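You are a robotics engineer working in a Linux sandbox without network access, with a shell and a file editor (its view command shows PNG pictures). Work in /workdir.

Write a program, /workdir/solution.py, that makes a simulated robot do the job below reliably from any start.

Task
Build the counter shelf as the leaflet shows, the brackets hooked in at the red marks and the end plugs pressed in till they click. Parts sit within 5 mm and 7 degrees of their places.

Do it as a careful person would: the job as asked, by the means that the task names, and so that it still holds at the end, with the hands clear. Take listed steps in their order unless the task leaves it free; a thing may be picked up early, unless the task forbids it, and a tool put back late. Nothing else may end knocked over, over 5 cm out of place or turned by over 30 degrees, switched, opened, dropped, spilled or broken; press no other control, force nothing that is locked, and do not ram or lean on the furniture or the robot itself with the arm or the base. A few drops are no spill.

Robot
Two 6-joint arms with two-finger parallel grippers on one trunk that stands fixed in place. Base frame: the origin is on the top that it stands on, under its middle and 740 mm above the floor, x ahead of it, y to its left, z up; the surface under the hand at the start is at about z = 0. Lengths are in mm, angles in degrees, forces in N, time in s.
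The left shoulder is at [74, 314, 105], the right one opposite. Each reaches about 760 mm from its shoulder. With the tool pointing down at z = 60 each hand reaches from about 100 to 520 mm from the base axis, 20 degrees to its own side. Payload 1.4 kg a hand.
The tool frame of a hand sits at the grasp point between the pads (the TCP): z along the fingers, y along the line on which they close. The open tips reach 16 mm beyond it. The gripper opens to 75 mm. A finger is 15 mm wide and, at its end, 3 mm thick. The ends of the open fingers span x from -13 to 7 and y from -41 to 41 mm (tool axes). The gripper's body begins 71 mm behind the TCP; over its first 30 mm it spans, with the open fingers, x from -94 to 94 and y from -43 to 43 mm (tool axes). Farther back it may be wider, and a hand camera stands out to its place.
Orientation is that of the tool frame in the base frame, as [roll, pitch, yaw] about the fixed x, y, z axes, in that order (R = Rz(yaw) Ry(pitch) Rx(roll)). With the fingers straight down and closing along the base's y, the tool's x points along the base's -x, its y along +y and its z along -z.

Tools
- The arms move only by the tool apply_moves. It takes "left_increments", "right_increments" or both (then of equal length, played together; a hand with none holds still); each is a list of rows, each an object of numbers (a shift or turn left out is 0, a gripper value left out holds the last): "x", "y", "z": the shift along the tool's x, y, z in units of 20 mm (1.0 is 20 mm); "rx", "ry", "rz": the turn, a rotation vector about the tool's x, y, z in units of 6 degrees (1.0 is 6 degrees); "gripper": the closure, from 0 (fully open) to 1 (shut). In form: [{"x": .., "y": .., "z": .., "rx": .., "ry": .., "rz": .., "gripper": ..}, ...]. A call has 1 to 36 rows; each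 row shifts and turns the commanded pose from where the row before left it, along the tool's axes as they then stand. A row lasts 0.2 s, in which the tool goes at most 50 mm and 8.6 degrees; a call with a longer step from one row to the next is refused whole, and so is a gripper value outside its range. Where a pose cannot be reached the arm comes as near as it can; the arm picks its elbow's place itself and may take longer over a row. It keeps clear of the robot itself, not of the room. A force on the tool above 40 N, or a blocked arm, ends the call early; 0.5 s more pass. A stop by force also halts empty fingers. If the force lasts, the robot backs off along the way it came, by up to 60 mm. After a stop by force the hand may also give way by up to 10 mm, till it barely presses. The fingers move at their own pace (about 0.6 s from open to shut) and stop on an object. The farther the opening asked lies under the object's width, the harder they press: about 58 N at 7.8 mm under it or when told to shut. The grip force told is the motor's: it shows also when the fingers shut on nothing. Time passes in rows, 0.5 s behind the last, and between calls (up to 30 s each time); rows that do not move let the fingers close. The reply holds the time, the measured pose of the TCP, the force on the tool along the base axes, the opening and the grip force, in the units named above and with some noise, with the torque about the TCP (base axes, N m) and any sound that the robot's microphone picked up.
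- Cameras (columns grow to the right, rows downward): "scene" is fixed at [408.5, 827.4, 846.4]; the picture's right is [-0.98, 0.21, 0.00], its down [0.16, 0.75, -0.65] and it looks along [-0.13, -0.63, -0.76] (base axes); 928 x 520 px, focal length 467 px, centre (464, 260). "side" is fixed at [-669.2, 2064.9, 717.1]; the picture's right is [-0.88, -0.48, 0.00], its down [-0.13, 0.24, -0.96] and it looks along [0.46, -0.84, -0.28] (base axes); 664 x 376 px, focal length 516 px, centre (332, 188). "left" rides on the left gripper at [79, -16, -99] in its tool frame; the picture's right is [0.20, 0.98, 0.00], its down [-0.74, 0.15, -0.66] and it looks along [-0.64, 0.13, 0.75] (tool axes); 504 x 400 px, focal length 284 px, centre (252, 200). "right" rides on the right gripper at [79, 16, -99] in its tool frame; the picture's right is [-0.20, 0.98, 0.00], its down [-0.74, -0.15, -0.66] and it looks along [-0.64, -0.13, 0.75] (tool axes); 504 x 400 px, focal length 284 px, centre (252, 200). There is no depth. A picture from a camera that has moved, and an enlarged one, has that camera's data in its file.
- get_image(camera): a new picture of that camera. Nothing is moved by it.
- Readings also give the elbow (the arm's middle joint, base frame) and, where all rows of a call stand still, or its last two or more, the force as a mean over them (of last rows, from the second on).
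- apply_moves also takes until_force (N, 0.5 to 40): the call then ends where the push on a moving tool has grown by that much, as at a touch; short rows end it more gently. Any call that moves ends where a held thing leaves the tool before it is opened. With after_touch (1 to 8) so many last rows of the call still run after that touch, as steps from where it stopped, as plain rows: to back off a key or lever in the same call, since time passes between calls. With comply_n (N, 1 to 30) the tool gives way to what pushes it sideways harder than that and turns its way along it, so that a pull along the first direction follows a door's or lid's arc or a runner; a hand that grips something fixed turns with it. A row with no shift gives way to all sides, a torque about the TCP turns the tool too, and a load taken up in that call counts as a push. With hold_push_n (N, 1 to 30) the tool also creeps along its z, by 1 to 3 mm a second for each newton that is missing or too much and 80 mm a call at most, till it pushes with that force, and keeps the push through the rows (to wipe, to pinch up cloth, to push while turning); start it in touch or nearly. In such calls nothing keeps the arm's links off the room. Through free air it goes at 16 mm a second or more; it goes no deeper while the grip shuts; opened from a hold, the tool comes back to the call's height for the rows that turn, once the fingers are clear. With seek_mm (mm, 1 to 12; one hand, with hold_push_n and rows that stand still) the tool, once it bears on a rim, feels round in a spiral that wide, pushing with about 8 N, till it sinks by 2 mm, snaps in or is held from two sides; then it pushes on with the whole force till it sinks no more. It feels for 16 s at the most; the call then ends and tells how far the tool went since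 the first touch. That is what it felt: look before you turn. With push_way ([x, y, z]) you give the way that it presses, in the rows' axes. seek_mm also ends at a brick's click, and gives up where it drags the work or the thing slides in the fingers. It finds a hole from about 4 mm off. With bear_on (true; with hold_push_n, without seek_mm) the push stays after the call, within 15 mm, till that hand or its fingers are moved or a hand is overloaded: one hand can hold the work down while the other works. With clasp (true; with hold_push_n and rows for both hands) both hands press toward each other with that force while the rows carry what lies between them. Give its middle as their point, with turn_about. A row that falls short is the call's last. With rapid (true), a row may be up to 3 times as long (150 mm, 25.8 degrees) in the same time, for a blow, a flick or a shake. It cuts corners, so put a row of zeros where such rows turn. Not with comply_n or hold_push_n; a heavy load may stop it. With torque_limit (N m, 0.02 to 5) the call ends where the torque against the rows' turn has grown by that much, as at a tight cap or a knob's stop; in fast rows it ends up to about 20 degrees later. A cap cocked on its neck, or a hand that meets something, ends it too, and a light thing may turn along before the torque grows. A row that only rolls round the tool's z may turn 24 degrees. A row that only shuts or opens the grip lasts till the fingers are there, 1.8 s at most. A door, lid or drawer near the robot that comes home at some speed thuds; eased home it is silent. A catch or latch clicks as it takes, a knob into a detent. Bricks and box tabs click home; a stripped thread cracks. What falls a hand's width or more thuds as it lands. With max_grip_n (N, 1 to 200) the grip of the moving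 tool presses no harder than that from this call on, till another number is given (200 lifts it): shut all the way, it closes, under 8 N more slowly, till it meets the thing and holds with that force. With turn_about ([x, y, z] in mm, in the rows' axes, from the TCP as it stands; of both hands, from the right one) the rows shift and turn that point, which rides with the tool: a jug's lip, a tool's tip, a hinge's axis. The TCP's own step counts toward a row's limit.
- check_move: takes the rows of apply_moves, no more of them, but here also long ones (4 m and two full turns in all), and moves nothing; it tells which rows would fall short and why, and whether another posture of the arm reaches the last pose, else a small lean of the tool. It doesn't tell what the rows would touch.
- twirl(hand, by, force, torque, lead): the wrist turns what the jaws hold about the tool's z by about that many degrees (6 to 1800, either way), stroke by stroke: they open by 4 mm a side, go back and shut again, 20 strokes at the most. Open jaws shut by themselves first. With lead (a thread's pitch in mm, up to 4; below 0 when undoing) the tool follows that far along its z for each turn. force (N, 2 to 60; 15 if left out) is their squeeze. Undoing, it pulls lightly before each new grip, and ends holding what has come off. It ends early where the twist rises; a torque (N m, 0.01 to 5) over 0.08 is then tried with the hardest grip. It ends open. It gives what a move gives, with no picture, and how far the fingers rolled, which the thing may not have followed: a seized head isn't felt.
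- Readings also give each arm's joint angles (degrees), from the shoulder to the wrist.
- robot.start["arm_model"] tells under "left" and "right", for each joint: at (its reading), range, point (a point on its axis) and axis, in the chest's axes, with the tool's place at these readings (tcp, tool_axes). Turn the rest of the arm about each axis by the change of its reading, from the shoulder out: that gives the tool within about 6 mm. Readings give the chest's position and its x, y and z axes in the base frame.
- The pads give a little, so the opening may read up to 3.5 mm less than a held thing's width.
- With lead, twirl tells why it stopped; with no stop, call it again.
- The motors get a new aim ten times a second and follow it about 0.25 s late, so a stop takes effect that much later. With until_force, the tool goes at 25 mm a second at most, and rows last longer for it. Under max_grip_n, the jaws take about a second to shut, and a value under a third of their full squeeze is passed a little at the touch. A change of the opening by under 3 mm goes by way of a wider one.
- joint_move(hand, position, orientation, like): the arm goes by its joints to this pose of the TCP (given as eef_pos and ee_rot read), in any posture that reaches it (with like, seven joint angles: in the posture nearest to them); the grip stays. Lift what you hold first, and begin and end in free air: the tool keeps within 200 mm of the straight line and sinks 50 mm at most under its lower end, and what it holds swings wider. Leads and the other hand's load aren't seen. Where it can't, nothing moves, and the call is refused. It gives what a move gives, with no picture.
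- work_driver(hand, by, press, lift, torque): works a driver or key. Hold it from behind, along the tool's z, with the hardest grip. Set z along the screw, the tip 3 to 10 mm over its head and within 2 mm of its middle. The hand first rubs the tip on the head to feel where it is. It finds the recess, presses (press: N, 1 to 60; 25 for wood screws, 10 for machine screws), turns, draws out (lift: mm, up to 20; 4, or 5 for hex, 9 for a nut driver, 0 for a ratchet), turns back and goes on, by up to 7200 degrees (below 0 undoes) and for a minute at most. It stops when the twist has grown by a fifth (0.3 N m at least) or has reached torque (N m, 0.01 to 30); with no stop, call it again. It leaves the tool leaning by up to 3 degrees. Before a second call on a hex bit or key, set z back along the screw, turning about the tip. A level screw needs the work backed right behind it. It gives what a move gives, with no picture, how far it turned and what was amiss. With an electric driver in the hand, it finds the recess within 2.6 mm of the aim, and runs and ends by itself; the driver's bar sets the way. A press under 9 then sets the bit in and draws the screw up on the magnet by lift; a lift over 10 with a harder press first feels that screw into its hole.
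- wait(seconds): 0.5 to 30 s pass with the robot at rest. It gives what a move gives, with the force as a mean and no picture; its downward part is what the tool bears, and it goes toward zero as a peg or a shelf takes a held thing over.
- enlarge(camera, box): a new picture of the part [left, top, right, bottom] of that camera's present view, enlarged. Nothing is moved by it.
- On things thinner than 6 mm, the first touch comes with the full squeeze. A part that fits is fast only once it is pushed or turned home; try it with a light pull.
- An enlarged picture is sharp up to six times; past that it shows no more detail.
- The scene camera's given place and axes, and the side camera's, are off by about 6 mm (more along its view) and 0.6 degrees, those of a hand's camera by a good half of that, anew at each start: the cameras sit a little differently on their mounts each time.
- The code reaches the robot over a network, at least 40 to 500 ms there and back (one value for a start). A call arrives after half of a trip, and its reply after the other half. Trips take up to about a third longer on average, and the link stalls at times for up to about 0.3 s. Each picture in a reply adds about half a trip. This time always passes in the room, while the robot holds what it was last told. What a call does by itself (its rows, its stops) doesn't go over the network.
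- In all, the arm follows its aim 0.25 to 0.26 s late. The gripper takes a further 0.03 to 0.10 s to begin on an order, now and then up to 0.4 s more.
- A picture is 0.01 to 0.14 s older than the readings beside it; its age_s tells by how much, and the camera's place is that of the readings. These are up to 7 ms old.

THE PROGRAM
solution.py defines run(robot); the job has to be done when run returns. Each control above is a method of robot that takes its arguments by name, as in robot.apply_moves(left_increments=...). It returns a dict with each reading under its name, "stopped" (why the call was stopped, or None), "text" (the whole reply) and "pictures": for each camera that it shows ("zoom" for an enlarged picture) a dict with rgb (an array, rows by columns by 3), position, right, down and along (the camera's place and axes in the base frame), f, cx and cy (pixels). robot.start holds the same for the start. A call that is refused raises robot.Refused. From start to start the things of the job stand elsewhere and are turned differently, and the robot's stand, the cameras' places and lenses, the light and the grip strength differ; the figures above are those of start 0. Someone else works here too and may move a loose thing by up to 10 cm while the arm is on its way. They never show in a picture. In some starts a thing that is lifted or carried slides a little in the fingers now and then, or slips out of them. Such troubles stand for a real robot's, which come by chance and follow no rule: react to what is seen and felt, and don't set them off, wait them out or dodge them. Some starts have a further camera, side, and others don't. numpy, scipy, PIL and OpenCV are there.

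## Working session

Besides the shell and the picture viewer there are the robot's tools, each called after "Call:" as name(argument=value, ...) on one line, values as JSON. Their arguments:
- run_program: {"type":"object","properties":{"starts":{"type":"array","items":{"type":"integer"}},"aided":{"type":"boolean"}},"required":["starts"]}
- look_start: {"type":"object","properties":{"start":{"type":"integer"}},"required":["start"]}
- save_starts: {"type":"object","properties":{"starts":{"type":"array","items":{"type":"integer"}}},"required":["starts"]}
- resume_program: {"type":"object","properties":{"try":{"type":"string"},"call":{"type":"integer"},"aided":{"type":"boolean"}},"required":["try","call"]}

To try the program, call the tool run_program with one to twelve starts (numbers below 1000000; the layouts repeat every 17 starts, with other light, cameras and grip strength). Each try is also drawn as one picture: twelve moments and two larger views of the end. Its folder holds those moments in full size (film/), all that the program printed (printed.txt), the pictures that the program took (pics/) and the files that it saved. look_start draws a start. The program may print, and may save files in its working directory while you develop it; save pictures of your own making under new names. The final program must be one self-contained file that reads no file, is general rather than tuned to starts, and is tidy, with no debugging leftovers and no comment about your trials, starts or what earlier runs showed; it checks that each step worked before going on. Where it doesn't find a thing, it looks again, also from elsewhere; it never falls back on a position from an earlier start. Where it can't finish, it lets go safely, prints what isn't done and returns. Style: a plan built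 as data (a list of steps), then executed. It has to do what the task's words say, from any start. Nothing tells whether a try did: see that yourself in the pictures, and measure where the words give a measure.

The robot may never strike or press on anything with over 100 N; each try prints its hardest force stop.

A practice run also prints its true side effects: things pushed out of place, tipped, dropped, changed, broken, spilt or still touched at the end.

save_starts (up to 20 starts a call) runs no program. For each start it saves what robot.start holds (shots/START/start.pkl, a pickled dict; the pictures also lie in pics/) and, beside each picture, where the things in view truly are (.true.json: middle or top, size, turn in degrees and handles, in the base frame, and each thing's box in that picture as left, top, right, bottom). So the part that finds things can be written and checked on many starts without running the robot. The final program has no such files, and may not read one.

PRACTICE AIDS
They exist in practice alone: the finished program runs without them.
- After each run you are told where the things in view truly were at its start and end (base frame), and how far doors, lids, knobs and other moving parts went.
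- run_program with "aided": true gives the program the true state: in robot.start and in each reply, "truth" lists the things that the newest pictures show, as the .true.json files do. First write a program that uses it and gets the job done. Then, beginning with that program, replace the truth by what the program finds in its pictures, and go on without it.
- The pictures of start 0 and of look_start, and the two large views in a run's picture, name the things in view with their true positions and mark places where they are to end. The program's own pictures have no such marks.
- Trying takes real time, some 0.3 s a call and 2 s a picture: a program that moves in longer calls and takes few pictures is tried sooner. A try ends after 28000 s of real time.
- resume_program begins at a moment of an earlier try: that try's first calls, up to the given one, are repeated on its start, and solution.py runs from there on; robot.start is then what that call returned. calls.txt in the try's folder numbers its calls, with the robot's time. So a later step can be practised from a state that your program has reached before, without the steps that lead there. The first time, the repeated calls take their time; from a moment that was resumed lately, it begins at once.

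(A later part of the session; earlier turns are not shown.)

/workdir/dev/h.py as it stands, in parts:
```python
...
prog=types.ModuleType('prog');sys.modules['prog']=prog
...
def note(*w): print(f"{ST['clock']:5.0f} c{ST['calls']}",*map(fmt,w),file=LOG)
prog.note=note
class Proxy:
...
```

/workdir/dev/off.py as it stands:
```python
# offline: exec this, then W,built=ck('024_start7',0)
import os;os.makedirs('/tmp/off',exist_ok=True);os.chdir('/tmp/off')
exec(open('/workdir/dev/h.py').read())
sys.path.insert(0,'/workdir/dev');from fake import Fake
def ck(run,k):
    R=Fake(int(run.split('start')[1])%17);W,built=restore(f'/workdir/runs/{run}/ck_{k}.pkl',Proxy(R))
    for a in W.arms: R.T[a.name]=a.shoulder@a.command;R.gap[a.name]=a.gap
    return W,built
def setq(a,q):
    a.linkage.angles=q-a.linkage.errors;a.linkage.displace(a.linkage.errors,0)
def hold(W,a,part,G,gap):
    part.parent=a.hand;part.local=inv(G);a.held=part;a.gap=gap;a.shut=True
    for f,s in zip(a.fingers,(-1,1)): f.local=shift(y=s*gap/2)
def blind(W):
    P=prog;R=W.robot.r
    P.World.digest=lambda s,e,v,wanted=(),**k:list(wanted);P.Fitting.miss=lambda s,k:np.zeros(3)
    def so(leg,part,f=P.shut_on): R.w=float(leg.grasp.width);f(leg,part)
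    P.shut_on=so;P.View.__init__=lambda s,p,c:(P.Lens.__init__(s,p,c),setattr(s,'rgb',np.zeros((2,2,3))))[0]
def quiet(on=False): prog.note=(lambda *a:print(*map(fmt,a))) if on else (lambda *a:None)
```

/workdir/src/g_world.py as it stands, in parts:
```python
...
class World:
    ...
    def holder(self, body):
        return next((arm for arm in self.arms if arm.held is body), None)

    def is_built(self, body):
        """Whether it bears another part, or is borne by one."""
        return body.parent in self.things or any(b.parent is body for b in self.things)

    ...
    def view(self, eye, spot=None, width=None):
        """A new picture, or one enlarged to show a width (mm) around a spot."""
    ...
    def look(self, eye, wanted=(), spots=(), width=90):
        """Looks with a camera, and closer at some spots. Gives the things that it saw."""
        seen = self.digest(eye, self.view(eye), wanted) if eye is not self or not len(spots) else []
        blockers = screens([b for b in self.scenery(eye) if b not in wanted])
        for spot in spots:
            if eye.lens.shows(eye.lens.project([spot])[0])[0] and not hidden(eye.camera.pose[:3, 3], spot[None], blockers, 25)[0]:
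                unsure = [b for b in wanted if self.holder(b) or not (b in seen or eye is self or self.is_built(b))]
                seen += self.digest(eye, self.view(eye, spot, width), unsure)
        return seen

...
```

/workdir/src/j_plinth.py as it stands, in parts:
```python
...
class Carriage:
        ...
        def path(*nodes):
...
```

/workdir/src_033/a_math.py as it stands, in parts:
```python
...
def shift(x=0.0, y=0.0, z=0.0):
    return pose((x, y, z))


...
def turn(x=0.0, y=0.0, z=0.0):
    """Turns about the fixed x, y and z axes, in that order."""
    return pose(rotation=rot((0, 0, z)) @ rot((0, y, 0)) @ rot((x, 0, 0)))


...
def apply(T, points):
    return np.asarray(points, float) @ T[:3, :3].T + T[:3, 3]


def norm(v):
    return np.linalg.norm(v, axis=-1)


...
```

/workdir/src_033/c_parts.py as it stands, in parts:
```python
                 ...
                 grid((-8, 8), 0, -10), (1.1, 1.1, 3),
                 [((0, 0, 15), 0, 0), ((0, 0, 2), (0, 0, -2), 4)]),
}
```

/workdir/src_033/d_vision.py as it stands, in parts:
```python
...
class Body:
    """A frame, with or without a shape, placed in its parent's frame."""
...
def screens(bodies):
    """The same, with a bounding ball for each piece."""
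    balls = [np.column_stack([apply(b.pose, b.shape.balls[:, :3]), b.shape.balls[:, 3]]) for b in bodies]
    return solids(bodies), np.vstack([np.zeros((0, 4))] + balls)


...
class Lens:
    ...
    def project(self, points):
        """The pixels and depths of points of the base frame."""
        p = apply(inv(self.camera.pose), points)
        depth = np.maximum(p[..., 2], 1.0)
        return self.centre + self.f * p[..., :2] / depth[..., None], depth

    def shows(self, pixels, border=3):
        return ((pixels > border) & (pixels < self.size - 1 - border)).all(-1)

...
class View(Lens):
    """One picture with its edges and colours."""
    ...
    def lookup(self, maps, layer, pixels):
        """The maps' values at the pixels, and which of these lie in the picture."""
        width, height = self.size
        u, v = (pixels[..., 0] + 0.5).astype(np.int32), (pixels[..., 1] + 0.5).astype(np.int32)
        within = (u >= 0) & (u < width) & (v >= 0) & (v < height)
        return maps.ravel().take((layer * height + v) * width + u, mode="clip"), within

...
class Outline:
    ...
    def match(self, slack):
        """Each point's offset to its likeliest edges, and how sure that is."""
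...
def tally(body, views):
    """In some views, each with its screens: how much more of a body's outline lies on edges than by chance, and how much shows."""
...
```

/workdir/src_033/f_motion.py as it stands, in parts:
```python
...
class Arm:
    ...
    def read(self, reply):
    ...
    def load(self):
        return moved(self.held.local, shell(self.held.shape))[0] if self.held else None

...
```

```bash
cd /workdir; export OMP_NUM_THREADS=1; cat > /tmp/e.py <<'EOF'
import sys; sys.path.insert(0,'/workdir/dev'); from rp import rep
rep('c_pa','''FLIPS = {"board": [shift(z=BOARD / 2) @ turn(x=x) @ turn(z=z) @ shift(z=-BOARD / 2) for x in (0, 180) for z in (0, 180)],
         "rail": [np.eye(4), shift(z=20) @ turn(x=180)]}
''','''def flips(height, turns=(0, 180)):
    """The half turns that leave a part of this height in much the same space."""
    return [shift(z=height / 2) @ turn(x=x) @ turn(z=z) @ shift(z=-height / 2) for x in (0, 180) for z in turns]


FLIPS = {"board": flips(BOARD), "upright": flips(280), "rail": flips(20, [0])}
''')
rep('d_vi','''    def colour_share(self):
        if not len(self.skin):
            return 1.0
        pixels = self.view.project(apply(self.body.pose, self.skin))[0]
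        value, within = self.view.lookup(self.view.colour, self.colour, pixels)
        return float(value[within].mean()) / 255 if within.any() else 1.0
''','''    def tints(self, colour):
        """How well the face points agree with a colour."""
        return self.view.lookup(self.view.colour, colour, self.view.project(apply(self.body.pose, self.skin))[0])[0] / 255

    def colour_share(self):
        return float(self.tints(self.colour).mean()) if len(self.skin) else 1.0
''','''    """In some views, each with its screens: how much more of a body's outline lies on edges than by chance, and how much shows."""
''','''    """In some views, each with its screens: how much more of a body's edges and red marks is there than by chance, and how much shows."""
''','''            total += outline.weight @ (outline.match(0.7)[3] - 0.4), outline.weight.sum()
''','''            red = (outline.tints(RED) - 0.3) @ (outline.colour == RED)
            total += outline.weight @ (outline.match(0.7)[3] - 0.4) + red, outline.weight.sum()
''')
rep('i_sk','''    if part.name in FLIPS and part.anchor is not None:
''','''    if part.name == "upright" or (part.name in FLIPS and part.anchor is not None):
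''')
rep('g_xs','''        if kind == "board":
            body.pose = body.pose @ turned_over''','''        if kind in ("board", "upright"):
            body.pose = body.pose @ turned_over''')
EOF
python3 /tmp/e.py
cat > /tmp/t3.py <<'EOF'
exec(open('/workdir/dev/off.py').read());quiet()
for run in sys.argv[1:]:
  print(run);out=[]
  for f in sorted(glob.glob(f'/workdir/runs/{run}/o/*.pkl'))[:130]:
    d=pickle.load(open(f,'rb'));ups=[T for n,T in d['b'] if n=='upright']
    if not ups: continue
    rgb=cv2.imread(f[:-4]+'r.jpg')[:,:,::-1];cam=Body('c',None,d['C'])
    v=View(dict(rgb=rgb,f=d['f'],cx=d['c'][0]+.5,cy=d['c'][1]+.5),cam)
    T=min(ups,key=lambda T:norm(apply(T,(0,0,140))-d['C'][:3,3]))
    if norm(apply(T,(0,0,140))-d['C'][:3,3])>260: continue
    t=[]
    for F in prog.FLIPS['upright']:
        b=Body('upright',SHAPES['upright'],T@F);t.append(tally(b,[(v,screens([b]))])[0])
    out.append(f"{f[-7:-4]}:"+'/'.join(f'{x:.0f}' for x in t)+('!' if max(t)-t[0]>2 else ''))
  print(' '.join(out))
EOF
python3 /tmp/t3.py 033_start130 033_start119 033_start121 033_start124 2>&1 | cut -c1-1500; cat /tmp/t35_1.txt
```

```text
033_start130
034:24/7/6/3 035:34/3/3/5 036:18/1/-0/3 037:17/0/-0/4 038:17/0/-1/3 040:28/11/7/6 041:4/4/1/-0 042:17/0/-1/3 044:29/11/7/7 045:6/6/2/1 046:17/1/-0/4 048:32/12/8/8 049:7/6/2/2 050:18/1/-0/4 054:19/1/0/5 058:19/1/0/2 062:31/3/3/6 080:16/44/17/16! 092:59/21/13/17 100:4/9/5/0! 101:6/12/7/-0! 102:12/14/7/4 103:6/13/7/1! 106:6/13/7/2! 108:6/13/6/2! 111:6/13/6/2! 113:5/11/3/1! 114:-8/3/3/-6! 115:-5/6/5/-2! 120:3/0/0/1 124:4/0/-0/1 128:4/0/-0/1
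033_start119
013:17/5/5/2 017:22/7/0/-8 021:39/13/11/14 022:7/1/1/-2 023:22/3/3/4 024:17/1/0/-0 025:23/3/2/3 026:23/3/3/3 028:31/14/9/10 029:5/5/1/-1 030:24/3/3/3 032:33/15/9/8 033:5/5/1/-3 034:24/3/2/4 036:27/8/5/2 037:14/5/5/7 038:24/3/2/3 040:14/7/0/-12 041:20/3/1/2 042:24/3/3/4 044:37/12/4/3 045:21/3/1/2 046:22/3/3/4 048:38/5/5/8 049:36/5/4/6 050:36/4/4/6 051:35/5/4/10 052:35/5/5/10 056:36/6/5/10 060:37/6/6/9 064:37/6/6/9 068:37/6/6/9 071:36/5/5/9 075:-22/-6/-5/-20! 076:-20/-6/-5/-21! 078:5/1/1/0 080:-21/-5/-5/-20! 082:4/1/1/0 084:-13/-3/-2/-11! 085:-7/-1/-1/-7! 087:4/1/1/-0 089:-13/-2/-2/-11! 090:-5/-1/-1/-6! 092:4/1/1/-0 094:-10/-3/-2/-16! 095:-2/-1/-1/-6 097:4/1/1/-0 099:-16/-3/-2/-17! 101:4/1/1/-0 103:8/-1/-0/-5 104:6/-0/-0/-5 109:-11/-1/-1/-14! 110:-11/-1/-1/-14! 111:-1/1/-3/-12 113:-11/-2/-1/-14! 114:-2/2/-2/-10! 116:-10/-2/-2/-18! 117:-2/2/-2/-10! 119:-8/-0/0/-14! 120:-1/1/-2/-10! 122:-8/-2/-2/-16! 123:-1/2/-2/-10! 125:-4/-1/-1/-13! 126:-2/1/-2/-11! 128:-1/-1/-0/-10 129:6/0/-0/-6
033_start121
014:19/6/1/2 015:11/2/-1/-2 016:31/11/9/9 017:26/9/7/7 019:48/15/13/14 020:37/5/5/5 021:33/3/2/4 022:12/1/1/-4 023:10/1/1/-4 024:10/1/1/-4 026:4/5/3/4 027:4/3/1/-2 028:11/1/1/-5 030:5/6/4/5 031:6/5/1/-1 032:11/1/1/-5 034:9/3/2/3 035:11/5/4/5 036:12/1/1/-5 038:16/8/3/6 039:0/-2/-1/1 040:10/0/1/-8 041:17/1/1/0 043:34/14/4/14 044:20/6/2/9 045:35/2/2/1 046:16/1/1/0 048:31/4/4/3 049:28/3/3/2 050:10/1/1/-6 051:12/3/4/-2 052:13/4/5/-2 055:13/5/5/-2 058:14/5/5/-2 061:14/5/5/-2 064:14/4/5/-3 067:12/2/2/-8 068:18/2/2/2 071:27/2/2/-2 072:15/1/1/0 076:-10/0/1/-12! 077:-10/0/1/-11! 081:-11/0/0/-10! 085:-8/-0/0/-13! 089:-9/-1/-0/-15! 093:-9/-2/-1/-16! 097:-8/-1/-1/-13! 101:2/-1/-0/-12 102:7/-0/-0/-5 110:32/9/4/4 111:26/8/4/7 112:-13/-1/-0/-16! 114:32/8/4/4 115:23/7/3/5 116:-12/-2/-2/-18!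 118:18/7/0/-4 119:12/6/1/-2 120:-12/-2/-2/-17! 122:30/8/3/4 123:17/7/2/0 124:-12/-2/-2/-15! 126:29/9/4/4 127:16/6/2/0 128:-0/-2/-1/-13 129:6/-0/-0/-5
033_start124
033:0/0/0/0 034:35/5/5/5 035:33/3/3/7 036:18/2/2/4 037:17/2/2/5 038:17/2/2/6 040:17/9/5/-1 042:17/2/2/6 044:19/8/4/-4 046:18/2/2/6 048:21/8/3/-3 050:17/2/2/5 052:22/5/3/1 053:17/4/3/3 054:19/3/3/6 056:22/8/-0/-3 057:-0/-3/-5/-5 058:20/3/3/5 059:23/4/4/6 061:38/11/4/5 062:15/-0/-2/-1 063:36/4/4/8 065:42/14/13/13 066:35/4/4/6 067:34/3/3/5 068:32/3/3/7 069:31/3/3/6 073:32/3/3/6 077:31/3/3/6 081:31/3/3/6 085:33/3/3/6 089:32/4/3/5 093:34/5/5/7 098:-19/-6/-5/-19! 099:-17/-6/-5/-19! 100:-7/-1/-1/-7! 104:-13/-3/-2/-16! 108:-18/-3/-2/-15! 109:-6/-1/-1/-6! 113:-14/-5/-4/-20! 114:-6/-2/-2/-9! 118:-18/-3/-2/-18! 119:-7/-1/-1/-7! 121:-1/1/2/-9! 123:-17/-3/-2/-16! 124:-7/-1/-1/-6! 126:-0/2/2/-8! 128:-17/-3/-2/-17! 129:-6/-1/-1/-6!
1 True [221, 73, 95] [236, -35, 179] [314, 37, -88]
5 True [254, 92, 78] [218, 80, 16] [315, 23, -91]
6 True [279, 37, 102] [218, 118, 171] [224, 71, -118] [311, 24, -90]
11 True [242, 2, 63] [217, -107, 25] [309, -1, -91]
```

```bash
cd /workdir; export OMP_NUM_THREADS=1; cat > /tmp/e.py <<'EOF'
import sys; sys.path.insert(0,'/workdir/dev'); from rp import rep
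rep('i_sk','''    if part.name == "upright" or (part.name in FLIPS and part.anchor is not None):
''','''    if part.name in FLIPS and part.strayed:
''')
rep('d_vi','''        self.origin, self.anchor = self.middle, None    # where it was first seen, and its pose on last leaving a hand
''','''        self.origin, self.anchor = self.middle, None    # where it was first seen, and its pose on last leaving a hand
        self.strayed = False                            # whether it has had to be found anew
''','max(totals) - totals[0]','max(totals) - max(totals[0], 0)')
rep('g_xs','body.anchor, body.origin = lost.anchor, lost.origin','body.anchor, body.origin, body.strayed = lost.anchor, lost.origin, True')
EOF
python3 /tmp/e.py; sed -i 's/^prog.note=note$/prog.note=note;Body.strayed=False/' dev/h.py
grep -n "=====\|FAILED\|why\|SURVEY\|COMPARE\|STOPPED\|drag\| leg " runs/033_start124/log.txt | cut -c1-170 | tail -42
```

```text
1134: 1168 c881 FAILED the upper left bracket doesn't go in
1135: 1168 c881    why Failed [''] ['fit_part', 'run']
1139: 1169 c885 ===== upper left bracket 1
1141: 1169 c885 leg right [-0.2 -88.1 -14.1] [0.0 0.9 -0.4] [-0.0 0.4 0.9] 13.10 1.00 18.00 0.00
1184: 1217 c929 ===== upper right bracket 0
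1186: 1217 c929 leg right [-19.6 -70.6 -16.8] [1.0 0.0 0.3] [0.0 -1.0 0.2] 26.96 -0.49 18.00 0.00
1205: 1247 c949 ===== upper right bracket 1
1207: 1247 c949 leg right [-17.2 -75.2 -14.7] [1.0 0.0 0.2] [-0.0 -1.0 0.2] 27.10 1.00 18.00 0.00
1208: 1247 c949 leg left [0.0 -101.6 -3.9] [0.0 0.9 -0.3] [0.0 0.3 0.9] 13.60 0.85 18.00 0.00
1292: 1354 c1035 ===== upper board 0
1294: 1354 c1035 leg right [-74.0 -29.9 4.6] [-0.2 1.0 0.0] [-1.0 -0.2 0.0] 9.20 0.67 18.00 0.00
1346: 1420 c1087 ===== upper rail 0
1348: 1420 c1087 leg left [-40.0 0.0 21.0] [0.0 0.0 -1.0] [-1.0 0.0 -0.0] 12 0.83 18.00 0.00
1362: 1438 c1099 leg right [65.9 0.0 16.0] [-1.0 0.0 -0.2] [0.2 0.0 -1.0] 12 0.91 18.00 0.00
1370: 1452 c1108 FAILED <prog.Body object at 0x7f11fb09ce50>
1371: 1452 c1108    why Lost ['rail'] ['fit_part', 'fetch', 'take', 'hand_over', 'reach_for']
1376: 1459 c1114 ===== upper rail 1
1378: 1459 c1114 leg left [-42.2 0.1 22.5] [-0.0 -0.0 -1.0] [-1.0 -0.0 0.0] 11.30 1.00 18.00 0.00
1379: 1459 c1114 leg right [65.9 0.0 16.0] [-1.0 0.0 -0.2] [0.2 0.0 -1.0] 12.00 0.91 18.00 0.00
1488: 1568 c1220 ===== left plug 0
1490: 1568 c1220 leg left [0.0 4.6 12.9] [0.0 -0.8 -0.6] [0.0 0.6 -0.8] 25.80 0.77 18.00 0.00
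1511: 1595 c1241 ===== left plug 1
1513: 1595 c1241 leg left [0.0 -1.0 12.9] [0.0 -0.8 -0.6] [0.0 0.6 -0.8] 25.30 1.00 18.00 0.00
1584: 1670 c1308 ===== right plug 0
1586: 1670 c1308 leg right [0.0 -4.6 17.8] [0.0 0.3 -1.0] [0.0 -1.0 -0.3] 25.80 0.68 18.00 0.00
1601: 1691 c1323 leg right [0.0 -1.6 18.9] [0.0 0.8 -0.6] [0.0 -0.6 -0.8] 25.80 0.47 18.00 0.00
1708: 1809 c1425 FAILED <prog.Body object at 0x7f11fb09e150>
1709: 1809 c1425    why Lost ['plug'] ['fit_part', 'run', 'reach_for']
1714: 1814 c1431 ===== right plug 1
1853: 1937 c1473 SURVEY rounds 10 missing ['plug'] cpu 82.46
1856: 1960 c1477 FAILED no plug is to be seen
1857: 1960 c1477    why Failed [''] []
1861: 1961 c1481 ===== right plug 2
1973: 2064 c1522 SURVEY rounds 10 missing ['plug'] cpu 70.75
1976: 2086 c1526 FAILED no plug is to be seen
1977: 2086 c1526    why Failed [''] []
1981: 2088 c1530 ===== right plug 3
2104: 2200 c1570 SURVEY rounds 10 missing ['plug'] cpu 78.74
2107: 2219 c1574 FAILED no plug is to be seen
2108: 2219 c1574    why Failed [''] []
2112: 2220 c1578 ===== right plug 4
2199: 2305 c1609    why TimeoutError [''] ['<genexpr>', 'do_step', 'do_step', 'complete', 'complete', 'look_from_near', 'shoot', 'view', 'call', 'f']
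```

```bash
cd /workdir; sed -n '1584,1853p' runs/033_start124/log.txt | grep -v "mv " | cut -c1-150 | awk '!/try plug/ || $(NF-1)>0.45' | head -130; ls runs/033_start124 runs/033_start124/film | head -50
```

```text
 1670 c1308 ===== right plug 0
 1670 c1308 [352.8 -415.5 10.8] 1.31 0.23 ['right', 'right']
 1670 c1308 leg right [0.0 -4.6 17.8] [0.0 0.3 -1.0] [0.0 -1.0 -0.3] 25.80 0.68 18.00 0.00
 1677 c1314   pic567 right 0.4s rig0.8 pli0.5 *plu0.9
 1677 c1314 pre [-3.9 -1.0 11.2 -0.6 0.2 -0.4]
 1681 c1317   pic568 right 0.2s rig0.8 pli0.5 *plu0.8
 1681 c1317 pre [-3.0 3.4 1.2 0.1 0.6 0.0]
 1686 c1319 at [0.9 -1.4 -0.1 -0.1 -0.3 -0.4]
 1687 c1320 gap 24.80 25.80
 1691 c1322 lift [-0.1 -2.3 1.3 0.2 0.6 -0.2]
 1691 c1323   pic569 right 0.2s rig0.8 pli0.7 *plu0.9
 1691 c1323 slid [-0.1 1.8 -1.2 -1.4 -0.1 0.0]
 1691 c1323 leg right [0.0 -1.6 18.9] [0.0 0.8 -0.6] [0.0 -0.6 -0.8] 25.80 0.47 18.00 0.00
 1703 c1327   pic570 right 0.3s lef0.7 pli0.9 *plu0.8
 1703 c1327 slid [-0.0 -1.1 1.1 0.4 0.0 0.0]
 1713 c1331 down [2.7 1.5 -1.4 0.3 -0.1 -0.2]
 1717 c1334 back 34.00 [3.2 -3.8 -0.4 -0.8 0.1 -0.4]
 1717 c1335   pic571 right 0.3s lef0.7 pli0.9 *plu0.8
 1720 c1338   pic572 right 0.3s lef0.7 boa0.5 pli0.8 bra0.5 *plu0.8
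 1720 c1338 pre [-3.4 -6.3 14.5 -1.2 -0.1 1.1]
 1724 c1341   pic573 right 0.3s lef0.8 boa0.5 pli0.9 bra0.4 *plu0.6 *plu0.6 *plu0.6
 1724 c1341 pre [-0.9 0.3 -1.4 -0.4 0.1 0.1]
 1729 c1343 at [3.6 1.0 -0.4 0.2 -0.3 -0.4]
 1733 c1345 at [1.9 -1.5 1.0 -0.1 0.3 0.1]
 1734 c1346 gap 24.80 25.80
 1738 c1348 lift [0.3 0.9 -3.5 -0.7 0.3 -0.2]
 1738 c1349   pic574 right 0.5s lef0.8 boa0.5 pli0.8 bra0.7 *plu0.7 *plu0.6 *plu0.7
 1738 c1349 slid [-0.0 -2.4 0.5 2.2 -0.0 -0.0]
 1744 c1352   pic575 right 0.2s upr0.6 *plu0.8
 1744 c1352 slid [-0.0 1.0 -0.4 -0.8 -0.1 -0.0]
 1744 c1353   pic576 right 0.2s *upr0.6 *plu0.7 *plu0.8 *plu0.8
 1744 c1354   pic577 right 0.0s upr0.7 *plu0.9
 1744 c1355   pic578 scene 0.4s lef0.8 boa0.9 upr0.8 boa0.9 rai1.0 rai1.0 bra1.0 bra0.6 *plu0.7 *plu0.6 *plu0.6
 1744 c1355 first [7.1 3.8 16.9] doubt [0.3 0.7 0.3]
 1750 c1357 watcher True
 1750 c1358   pic579 left 0.5s upr0.7 boa1.0 *upr0.7 boa0.9 rai1.0 plu0.7 *plu0.6 *plu0.6 *plu0.6
 1750 c1359 re-found plug 3 0.54 0.84
 1750 c1359   pic580 left 0.2s upr0.5 *plu0.8 *plu0.8
 1750 c1360 re-found plug 3 0.66 0.80
 1750 c1360   pic581 right 0.1s *upr0.6 *plu0.7 *plu0.8
 1750 c1361   pic582 right 0.0s upr0.7 *plu0.9
 1750 c1362   pic583 scene 0.4s lef0.7 boa0.9 upr0.8 boa0.9 rai1.0 rai1.0 bra0.8 bra0.7 *plu0.7 *plu0.7 *plu0.6
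 1755 c1365   pic584 left 0.3s upr0.6 boa1.0 *upr0.6 boa0.9 rai1.0 plu0.7 *plu0.6 *plu0.5 *plu0.5
 1755 c1366 re-found plug 3 0.64 0.86
 1755 c1366   pic585 left 0.2s upr0.8 boa0.8 *plu0.7 *plu0.9
 1755 c1367   pic586 right 0.2s boa0.9 *plu0.6 *plu0.6 *plu0.6 MISS upright
 1755 c1368   pic587 right 0.2s upr0.4 *plu0.7 *plu0.7 *plu0.7
 1755 c1369   pic588 scene 0.4s lef0.7 boa0.9 upr0.8 boa0.9 rai1.0 rai1.0 bra0.9 bra0.7 *plu0.7 *plu0.7 *plu0.6
 1755 c1369 miss [2.2 2.6 2.6] doubt [0.2 0.4 0.2]
 1760 c1372   pic589 left 0.4s upr0.7 boa0.9 *upr0.6 boa0.9 rai1.0 plu0.9 *plu0.5
 1760 c1373   pic590 left 0.1s upr0.8 boa0.8 *plu0.9
 1760 c1374   pic591 right 0.2s *upr0.5 boa1.0 *plu0.7 *plu0.7 *plu0.7
 1760 c1375   pic592 right 0.0s upr0.6 *plu0.9
 1760 c1376   pic593 scene 0.4s lef0.7 upr0.9 boa0.9 upr0.8 boa0.9 pli0.5 rai1.0 rai1.0 bra0.8 bra0.7 *plu0.7 *plu0.6 *plu0.6
 1760 c1376 miss [1.2 1.7 0.2] doubt [0.2 0.3 0.2]
 1765 c1378 miss [2.5 0.6 1.8] doubt [0.4 0.7 0.5]
 1769 c1381   pic594 left 0.3s upr0.7 boa0.9 *upr0.7 boa0.9 rai1.0 plu0.9 *plu0.6 *plu0.6 *plu0.6
 1769 c1382   pic595 left 0.1s upr0.9 boa0.8 *plu0.8
 1769 c1383   pic596 right 0.2s *upr0.5 boa1.0 *plu0.7 *plu0.7 *plu0.7
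 1769 c1384   pic597 right 0.0s upr0.7 *plu0.9
 1769 c1385 re-found plug 8 0.62 0.73
 1769 c1385   pic598 scene 0.4s lef0.7 upr1.0 boa0.9 upr0.8 boa0.9 pli0.4 rai1.0 rai1.0 bra0.7 bra0.6 *plu0.7 *plu0.7 *plu0.7
 1769 c1385 miss [1.5 1.2 0.8] doubt [0.6 0.8 0.9]
 1776 c1387 miss [0.8 1.8 2.2] doubt [0.9 1.2 1.1]
 1780 c1390   pic599 left 0.3s upr0.9 boa0.9 *upr0.6 boa0.9 rai1.0 plu0.9 MISS plug
 1780 c1391   pic600 left 0.2s upr0.9 boa0.9 *plu0.8
 1780 c1392   pic601 right 0.3s *upr0.4 boa1.0 *plu0.7 *plu0.7 *plu0.7
 1780 c1393   pic602 right 0.0s upr0.6 *plu0.8
 1780 c1394 re-found plug 8 0.68 0.77
 1780 c1394   pic603 scene 0.5s lef0.7 upr0.7 boa0.9 upr0.8 boa0.9 pli0.4 rai1.0 rai1.0 bra0.7 bra0.7 *plu0.6 *plu0.7 *plu0.8
 1780 c1394 miss [1.2 1.3 5.5] doubt [0.6 0.7 0.9]
 1787 c1396 miss [2.0 1.4 0.5] doubt [0.8 1.0 1.1]
 1791 c1399   pic604 left 0.3s upr0.8 boa0.9 *upr0.6 boa0.9 rai1.0 plu1.0 MISS plug
 1791 c1400   pic605 left 0.2s upr0.9 boa0.9 *plu0.8
 1791 c1401   pic606 right 0.3s boa0.9 *plu0.7 *plu0.7 *plu0.7 MISS upright
 1791 c1402   pic607 right 0.2s upr0.4 boa1.0 *plu0.7 *plu0.8 *plu0.8
 1791 c1403 re-found plug 3 0.59 0.68
 1791 c1403   pic608 scene 0.4s lef0.7 upr0.7 boa0.9 upr0.8 boa0.9 pli0.5 rai1.0 rai1.0 bra0.8 bra0.7 *plu0.5 *plu0.7 *plu0.7
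 1791 c1403 stage 1 [0.7 2.3 3.6] [1.0 0.6 5.2]
 1795 c1406 SOUND heard: thud
 1798 c1408 back 34.00 [-1.8 -3.1 -1.5 -1.7 2.5 -0.6]
 1798 c1409   pic609 left 0.1s upr0.7 boa0.9 *upr0.6 boa0.9 rai1.0 plu1.0 MISS plug
 1798 c1410   pic610 left 0.2s upr0.9 boa0.9
 1798 c1411   pic611 right 0.2s boa0.9 *plu0.6 MISS upright
 1798 c1412   pic612 right 0.0s upr0.4 boa1.0 plu0.5
 1798 c1413   pic613 scene 0.2s lef0.7 boa0.9 upr0.8 boa0.9 pli0.5 rai1.0 rai1.0 bra0.7 bra0.6
 1798 c1413 final [0.6 0.3 5.1] [-0.6 -0.7 -5.0 0.6 -4.7 0.5] True
 1802 c1415 watcher True
 1802 c1416   pic614 left 0.4s upr0.8 boa1.0 *upr0.7 boa0.8 rai1.0 plu0.9 bra1.0 MISS plug
 1802 c1417   pic615 left 0.2s 
 1802 c1418   pic616 right 0.1s boa0.9 *plu0.6 MISS upright
 1802 c1419   pic617 right 0.0s upr0.4 boa1.0 plu0.6
 1802 c1420   pic618 scene 0.2s lef0.8 boa0.9 upr0.9 boa0.9 pli0.7 rai1.0 rai1.0 bra0.7 bra0.7
 1802 c1420 final [0.4 0.3 5.0] [-0.9 -0.5 -4.8 1.1 -6.3 1.3] True
 1809 c1425   pic619 right 0.4s rig0.6 upr0.5 boa0.9 rai1.0 MISS plug
 1809 c1425 FAILED <prog.Body object at 0x7f11fb09e150>
 1809 c1425    why Lost ['plug'] ['fit_part', 'run', 'reach_for']
 1814 c1429   pic620 scene 0.3s *lef0.6 upr0.5 boa0.6 *rig0.8 upr0.5 boa0.8 *pli0.6 rai0.8 rai0.9 bra0.6 bra0.6 plu0.7
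 1814 c1430   pic621 left 0.0s  MISS left tray MISS right tray MISS plinth
 1814 c1431   pic622 right 0.0s  MISS left tray MISS right tray MISS plinth
 1814 c1431 ===== right plug 1
 1814 c1432   pic623 scene 0.2s boa0.8 rig0.6 pli0.7 rai0.9 rai1.0
 1820 c1435   pic624 right 1.3s lef0.7 upr0.6 boa0.8 rig0.8 boa0.8 pli0.7 rai1.0 bra0.7 rai1.0 bra0.7 bra0.7
 1820 c1436   pic625 scene 0.2s boa0.9 rig0.6 upr0.8 boa0.8 pli0.5 rai1.0 bra0.8 rai0.9 bra0.8
 1824 c1439   pic626 right 1.0s lef0.7 upr0.6 boa0.7 rig0.8 boa0.8 pli0.7 rai1.0 bra0.7 rai1.0 bra0.7 bra0.7
 1824 c1440   pic627 scene 0.2s boa0.9 rig0.6 upr0.7 boa0.8 pli0.5 rai1.0 bra0.8 rai0.9 bra0.8
 1836 c1443   pic628 right 1.0s lef0.7 boa0.8 boa1.0 pli0.8 rai0.9 bra0.8 bra0.6
 1836 c1443 try plug [35.2 18.1 12.1] [-0.0 -0.0 1.0] 24.08 0.57 1
 1836 c1443 try plug [34.7 19.3 12.1] [-0.0 0.0 1.0] -155.05 0.55 1
 1836 c1444   pic629 scene 0.2s lef0.8 upr0.8 boa1.0 boa0.9 rai0.9 rai1.0 bra0.9 plu0.9
 1856 c1448   pic630 right 0.8s boa0.9 rig0.7 upr0.6 pli0.6 rai0.8 bra0.6 bra0.8
 1856 c1449   pic631 scene 0.3s lef0.8 boa0.8 rig0.6 upr0.6 boa0.9 pli0.9 rai1.0 bra0.8 rai1.0 bra0.7 bra0.8
 1867 c1452   pic632 left 0.7s lef0.7 upr0.7 boa0.8 boa0.8 pli0.6 rai0.9 bra0.8
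 1867 c1453   pic633 scene 0.3s lef0.8 boa0.8 rig0.6 upr0.6 boa0.9 pli0.9 rai1.0 bra0.8 rai1.0 bra0.8 bra0.8
 1876 c1456   pic634 right 0.7s boa0.8 rig0.7 upr0.7 pli0.8 rai0.6 bra0.7
 1876 c1457   pic635 scene 0.1s rig0.7
 1886 c1460   pic636 left 0.8s lef0.8 upr0.8 boa0.8 pli0.7 rai0.5 bra0.7
 1886 c1461   pic637 scene 0.3s lef0.8 boa0.8 rig0.6 upr0.8 boa0.9 pli0.7 rai1.0 bra0.6 rai1.0 bra0.8 bra0.8
 1902 c1464   pic638 left 0.5s boa0.8 rig0.8 pli0.8 rai1.0
 1902 c1465   pic639 scene 0.3s lef0.7 boa0.8 rig0.6 upr0.8 boa0.9 pli0.7 rai1.0 bra0.6 rai1.0 bra0.8 bra0.8
 1917 c1468   pic640 left 1.2s lef0.8 boa0.9 rig0.6 upr0.8 boa0.8 pli0.9 rai1.0 bra0.9 rai1.0
 1917 c1469   pic641 scene 0.3s lef0.8 boa0.8 rig0.6 upr0.8 boa0.9 pli0.6 rai0.9 bra0.6 rai1.0 bra0.8
 1937 c1473   pic642 left 0.9s boa0.8 rig0.6 boa1.0 pli0.9 rai1.0 bra0.6 rai1.0 bra0.9
 1937 c1473 SURVEY rounds 10 missing ['plug'] cpu 82.46
runs/033_start124:
calls.txt
ck_0.pkl
ck_1.pkl
ck_10.pkl
ck_11.pkl
ck_12.pkl
ck_2.pkl
ck_3.pkl
ck_4.pkl
ck_5.pkl
ck_6.pkl
ck_7.pkl
ck_8.pkl
ck_9.pkl
film
film.png
log.txt
o
pics
printed.txt
rec.pkl
solution.py
text.txt
truth.txt

runs/033_start124/film:
00_0s.png
01_69s.png
02_172s.png
03_275s.png
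04_436s.png
05_672s.png
06_1025s.png
07_1235s.png
08_1459s.png
09_1798s.png
10_2076s.png
11_2305s.png
```

```bash
cd /workdir/runs/033_start124; python3 ../../dev/mont.py 4 0 0.8 o/600.jpg o/601.jpg o/602.jpg o/603.jpg o/605.jpg o/606.jpg o/607.jpg o/608.jpg; ls -la v/m.png ../../v/m.png 2>/dev/null; cat ../../dev/mont.py; cat /tmp/t35_1.txt
```

```text
-rw-r--r-- 1 agent agent 1582858 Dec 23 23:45 ../../v/m.png
import sys
from PIL import Image, ImageDraw
def mont(out,files,cols=3,rot=0,scale=1.0):
    ims=[Image.open(f).convert('RGB').rotate(rot,expand=True) for f in files]
    ims=[i.resize((int(i.width*scale),int(i.height*scale)),Image.LANCZOS) for i in ims]
    w=max(i.width for i in ims);h=max(i.height for i in ims)
    M=Image.new('RGB',(w*min(cols,len(ims)),h*((len(ims)+cols-1)//cols)))
    for k,(i,f) in enumerate(zip(ims,files)):
        ImageDraw.Draw(i).text((2,2),f.split('/')[-1],fill=(255,255,0))
        M.paste(i,((k%cols)*w,(k//cols)*h))
    M.save(out)
if __name__=='__main__':
    mont('/workdir/v/m.png',sys.argv[4:],int(sys.argv[1]),int(sys.argv[2]),float(sys.argv[3]))
1 True [221, 73, 95] [236, -35, 179] [314, 37, -88]
5 True [254, 92, 78] [218, 80, 16] [315, 23, -91]
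6 True [279, 37, 102] [218, 118, 171] [224, 71, -118] [311, 24, -90]
11 True [242, 2, 63] [217, -107, 25] [309, -1, -91]
13 True [228, -33, 112] [230, 109, 177] [309, 1, -88]
15 True [194, -23, 75] [183, -141, 3] [267, -1, -91]
```

View /workdir/v/m.png

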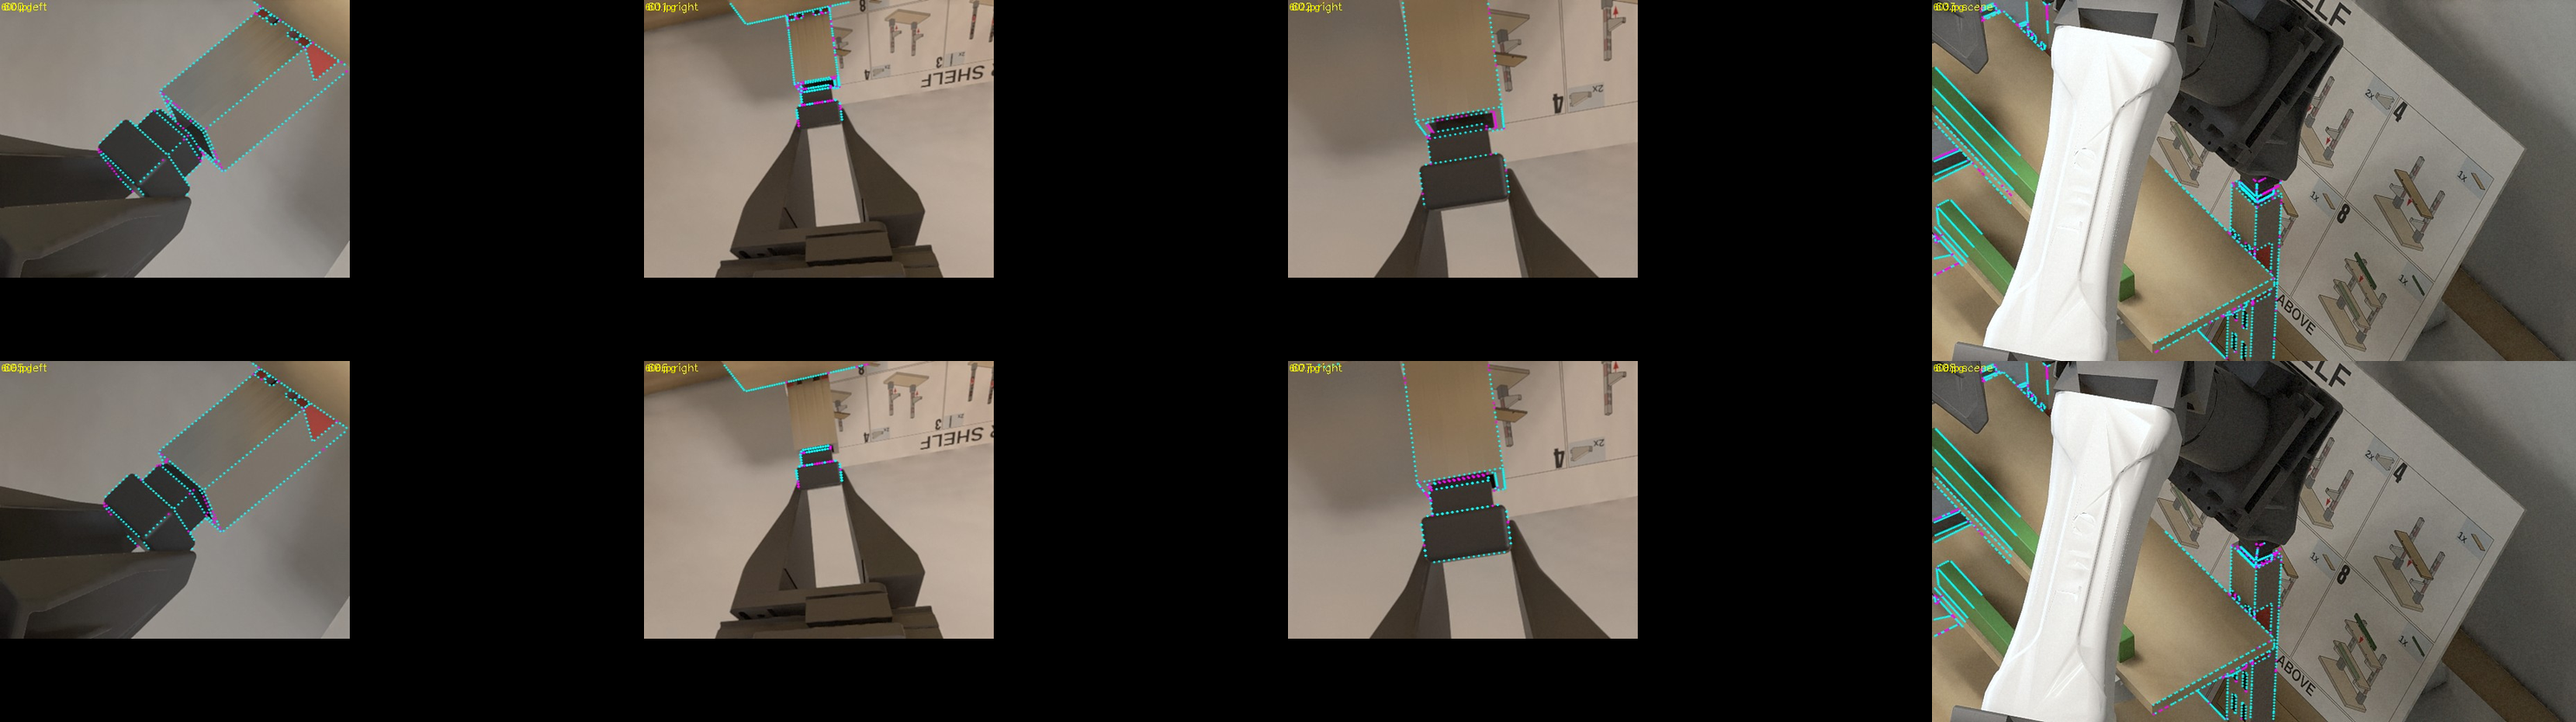

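```bash
ps aux | grep python | head
```

```text
agent    14633  0.0  0.0   4320  2644 ?        S    23:46   0:00 grep python
```

```bash
cd /workdir; for f in runs/03[0-3]_start*/log.txt runs/02[6-9]_start*/log.txt; do awk -v f=$f '/===== (left|right) plug/{p=1} p&&/stage 1|final|SOUND/{sub(/^ *[0-9]+ c[0-9]+ /,""); if($1=="final"){printf " F%s%s%s",$2,","$3,","$4} else if($1=="SOUND"){printf " %s",$3} else printf "\n%s %s", f,$0}' $f; done | sed 's/runs.//;s/.log.txt//' | cut -c1-150; echo; grep -c "re-found" runs/033_*/log.txt; grep -A1 "re-found" runs/033_*/log.txt | awk '/re-found/{k=$4" "$5;next} /pic/{print k,$5}' | sort | uniq -c
```

```text
030_start102 stage 1 [0.0 0.0 1.9] [-0.2 -1.1 0.5] F[0.2,0.1,0.2]
030_start102 stage 1 [3.2 1.3 8.2] [-1.1 2.3 0.6]
030_start102 stage 1 [0.5 0.3 15.5] [1.3 -1.7 4.1] F[0.1,0.4,13.5] F[0.9,1.8,0.6]
030_start105 stage 1 [0.3 1.2 1.7] [2.1 -1.0 2.1] F[0.4,0.4,0.1]
030_start105 stage 1 [0.1 0.1 1.7] [2.1 -0.3 2.3] F[0.1,0.2,0.2]
030_start106 stage 1 [0.4 0.2 1.0] [-1.2 0.3 -0.8] F[0.1,0.8,0.8]
030_start114 stage 1 [0.2 0.7 2.3] [-0.5 -0.1 1.5] F[0.1,0.1,0.9] thud
030_start116 stage 1 [0.4 0.9 1.6] [0.7 -0.5 3.1] F[0.5,0.5,0.5]
030_start116 stage 1 [0.3 0.8 1.4] [0.6 0.7 2.4] F[0.3,0.6,1.3]
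033_start119 stage 1 [0.3 0.4 2.2] [-0.1 -0.9 1.0] F[0.3,0.2,0.2]
033_start119 stage 1 [0.0 3.4 8.5] [-1.5 0.8 0.3]
033_start119 stage 1 [0.4 2.3 8.3] [-1.5 3.0 -0.1]
033_start119 stage 1 [0.1 1.7 16.1] [1.3 -0.8 3.5] F[0.1,0.3,0.2]
033_start120 stage 1 [2.6 1.1 8.4] [-0.6 -1.1 5.3]
033_start120 stage 1 [0.1 0.5 1.9] [0.1 1.2 1.0] F[0.1,0.1,1.5]
033_start120 stage 1 [0.2 0.6 2.3] [0.5 0.3 2.3] F[0.2,0.1,1.4]
033_start121 stage 1 [4.1 1.1 8.1] [-1.0 -0.4 4.1]
033_start121 stage 1 [0.5 0.6 1.6] [0.7 -0.1 1.3] F[0.4,0.3,0.9]
033_start121 stage 1 [2.0 1.5 8.2] [-1.0 -0.1 2.9]
033_start121 stage 1 [0.1 0.3 2.3] [1.0 0.2 0.5] F[0.0,0.1,0.2]
033_start122 stage 1 [0.2 0.4 2.3] [0.7 -0.2 1.0] F[0.2,0.1,0.1]
033_start122 stage 1 [0.4 0.3 1.1] [0.9 -0.3 0.7] F[0.3,0.2,1.3]
033_start124 stage 1 [0.2 1.1 2.0] [0.1 -0.1 1.3] F[0.3,0.7,1.7]
033_start124 stage 1 [0.7 2.3 3.6] [1.0 0.6 5.2] thud F[0.6,0.3,5.1] F[0.4,0.3,5.0]
033_start132 stage 1 [0.4 0.8 1.9] [0.9 1.0 3.1] F[0.3,0.6,0.2]
033_start132 stage 1 [0.1 0.4 0.9] [0.6 0.5 2.3] F[0.1,0.6,1.1]
026_start36 stage 1 [0.0 0.1 1.9] [1.3 0.2 0.1] F[0.0,0.3,0.2]
026_start36 stage 1 [0.2 0.9 2.0] [0.5 -1.4 2.5] F[0.3,0.3,0.1]

runs/033_start119/log.txt:59
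runs/033_start120/log.txt:60
runs/033_start121/log.txt:26
runs/033_start122/log.txt:12
runs/033_start124/log.txt:43
runs/033_start125/log.txt:15
runs/033_start130/log.txt:46
runs/033_start132/log.txt:14
runs/033_start134/log.txt:0
     29 re-found board left
     16 re-found board right
     41 re-found board scene
     31 re-found bracket left
     20 re-found bracket right
     42 re-found bracket scene
      2 re-found plinth left
      1 re-found plinth right
     14 re-found plug left
     23 re-found plug right
     17 re-found plug scene
      7 re-found rail left
      6 re-found rail right
      2 re-found rail scene
      3 re-found upright left
      1 re-found upright right
      9 re-found upright scene
```

```bash
cd /workdir; cat dev/crop.py; python3 dev/crop.py 033_start124 620 660 418 -148 22 45
```

```text
# crop.py run first last x y z radius [run ...] -> rows of crops in v/m.png
import sys,pickle,cv2,numpy as np,os
a=sys.argv[1:];rows=[];N=8;S=170
while a:
    run,lo,hi=a[0],int(a[1]),int(a[2]);p=np.array(a[3:6],float);R=float(a[6]);a=a[7:];row=[]
    for k in range(lo,hi+1):
        f=f'/workdir/runs/{run}/o/{k:03}'
        if not os.path.exists(f+'.pkl'): continue
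        d=pickle.load(open(f+'.pkl','rb'));q=np.linalg.inv(d['C'])@np.r_[p,1];im=cv2.imread(f+os.environ.get('O','r')+'.jpg')
        if q[2]<10: continue
        px=d['c']+d['f']*q[:2]/q[2];r=R*d['f']/q[2]
        if 0<px[0]<im.shape[1] and 0<px[1]<im.shape[0]:
            s=S/2/r;c=cv2.warpAffine(im,np.float32([[s,0,S/2-px[0]*s],[0,s,S/2-px[1]*s]]),(S,S),flags=cv2.INTER_AREA);cv2.putText(c,f"{k} {d['f']/q[2]:.1f}",(2,12),0,.45,(0,255,255));row.append(c)
    row=[row[int(i)] for i in np.linspace(0,len(row)-1,min(N,len(row)))] if row else []
    rows.append(np.hstack(row+[np.zeros((S,S,3),np.uint8)]*(N-len(row))))
cv2.imwrite('/workdir/v/m.png',np.vstack(rows))
```

View /workdir/v/m.png

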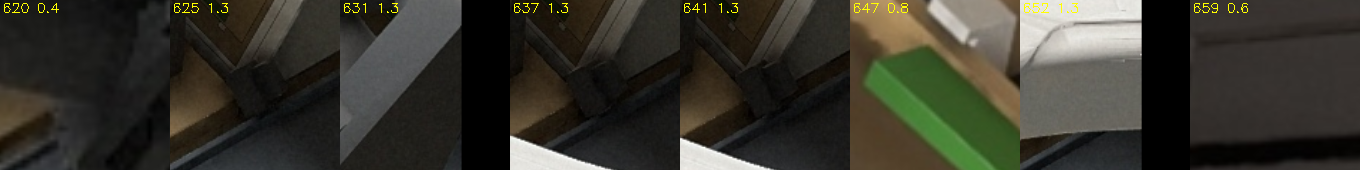

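```bash
cd /workdir; export OMP_NUM_THREADS=1; cat > /tmp/e.py <<'EOF'
import sys; sys.path.insert(0,'/workdir/dev'); from rp import rep
rep('c_pa','((0, 0, 2), (0, 0, -2), 4)]),','((0, 0, 2), (0, 0, -2), 3)]),')
rep('g_wo','''                unsure = [b for b in wanted if self.holder(b) or not (b in seen or eye is self or self.is_built(b))]
''','''                unsure = [b for b in wanted if self.holder(b) or not (b in seen or self.is_built(b))]
                unsure = [b for b in unsure if eye is not self or (self.holder(b) and b.shape.radius > 100)]
''')
EOF
python3 /tmp/e.py; grep -n "=====\|FAILED\|why\|SURVEY\|COMPARE\|STOPPED\|drag\| leg " runs/033_start125/log.txt | cut -c1-150 | tail -48 | head -40
```

```text
411:  457 c248 ===== right upright 0
413:  457 c248 leg right [0.0 -6.0 140.0] [0.0 1.0 0.0] [0.0 0.0 -1.0] 26.20 0.97 18.00 0.00
479:  548 c316 ===== lower left bracket 0
481:  548 c316 leg left [0.0 -69.0 -7.8] [0.0 0.5 -0.9] [0.0 -0.9 -0.5] 13.60 0.96 18.00 0.00
560:  636 c389 ===== lower right bracket 0
562:  636 c389 leg right [0.0 -79.0 -7.8] [0.0 0.5 -0.9] [0.0 -0.9 -0.5] 13.60 0.95 18.00 0.00
638:  728 c463 ===== lower board 0
641:  728 c463 leg left [148.0 -20.2 4.6] [-0.5 0.9 0.0] [0.9 0.5 0.0] 9.20 0.34 18.00 0.00
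659:  755 c481 leg right [-49.0 -29.9 4.6] [-0.2 1.0 0.0] [-1.0 -0.2 0.0] 9.20 0.76 18.00 0.00
768:  906 c597 ===== lower rail 0
770:  906 c597 leg left [-3.0 0.0 20.2] [0.5 0.0 -0.9] [-0.9 0.0 -0.5] 12 0.77 18.00 0.00
834:  989 c659 ===== upper left bracket 0
837:  989 c659 leg right [0.0 -68.1 -7.4] [0.0 0.3 -0.9] [0.0 -0.9 -0.3] 13.60 0.96 18.00 0.00
854: 1020 c676 leg left [0.0 -3.9 -18.6] [0.0 -0.3 0.9] [0.0 0.9 0.3] 13.60 0.93 18.00 0.00
880: 1066 c705 leg right [0.0 -81.6 -3.9] [0.0 0.9 -0.3] [0.0 0.3 0.9] 13.60 0.93 18.00 0.00
950: 1178 c778 ===== upper right bracket 0
952: 1178 c778 drag left [0.4 -0.2 -0.9] [605.4 402.4 5.7] [-0.0 0.0 -4.0] [-15.8 2.8 0.0]
962: 1204 c792 FAILED <prog.Body object at 0x7f9ccab3ff50>
963: 1204 c792    why Lost ['bracket'] ['fit_part', 'fetch']
968: 1210 c798 ===== upper right bracket 1
1005: 1220 c806 SURVEY rounds 2 missing [] cpu 8.01
1008: 1232 c808 leg left [-18.4 -44.8 -20.5] [0.9 -0.4 0.3] [-0.5 -0.8 0.2] 34.20 -0.62 18.00 0.00
1031: 1270 c834 leg right [0.0 -101.6 -10.9] [0.0 0.9 -0.3] [0.0 -0.3 -0.9] 13.60 0.91 18.00 0.00
1050: 1305 c854 STOPPED apply_moves stopped in row 1 (left hand): the held thing left the tool; the commanded pose is now the measured one
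1051: 1305 c854 FAILED <prog.Body object at 0x7f9ccab3fdd0>
1052: 1305 c854    why Lost ['bracket'] ['fit_part', 'fetch', 'take', 'hand_over', 'grip', 'shut_on', 'set_gap', 'call']
1064: 1330 c872 ===== upper right bracket 2
1299: 1496 c921 SURVEY rounds 10 missing ['bracket'] cpu 122.51
1302: 1520 c925 FAILED no bracket is to be seen
1303: 1520 c925    why Failed [''] []
1307: 1521 c929 ===== upper right bracket 3
1534: 1691 c979 SURVEY rounds 10 missing ['bracket'] cpu 122.33
1537: 1714 c983 FAILED no bracket is to be seen
1538: 1714 c983    why Failed [''] []
1542: 1715 c987 ===== upper right bracket 4
1735: 1897 c1033 SURVEY rounds 10 missing ['bracket'] cpu 140.91
1738: 1924 c1037 FAILED no bracket is to be seen
1739: 1924 c1037    why Failed [''] []
1743: 1926 c1041 ===== upper right bracket 5
1970: 2133 c1091 SURVEY rounds 10 missing ['bracket'] cpu 141.49
```

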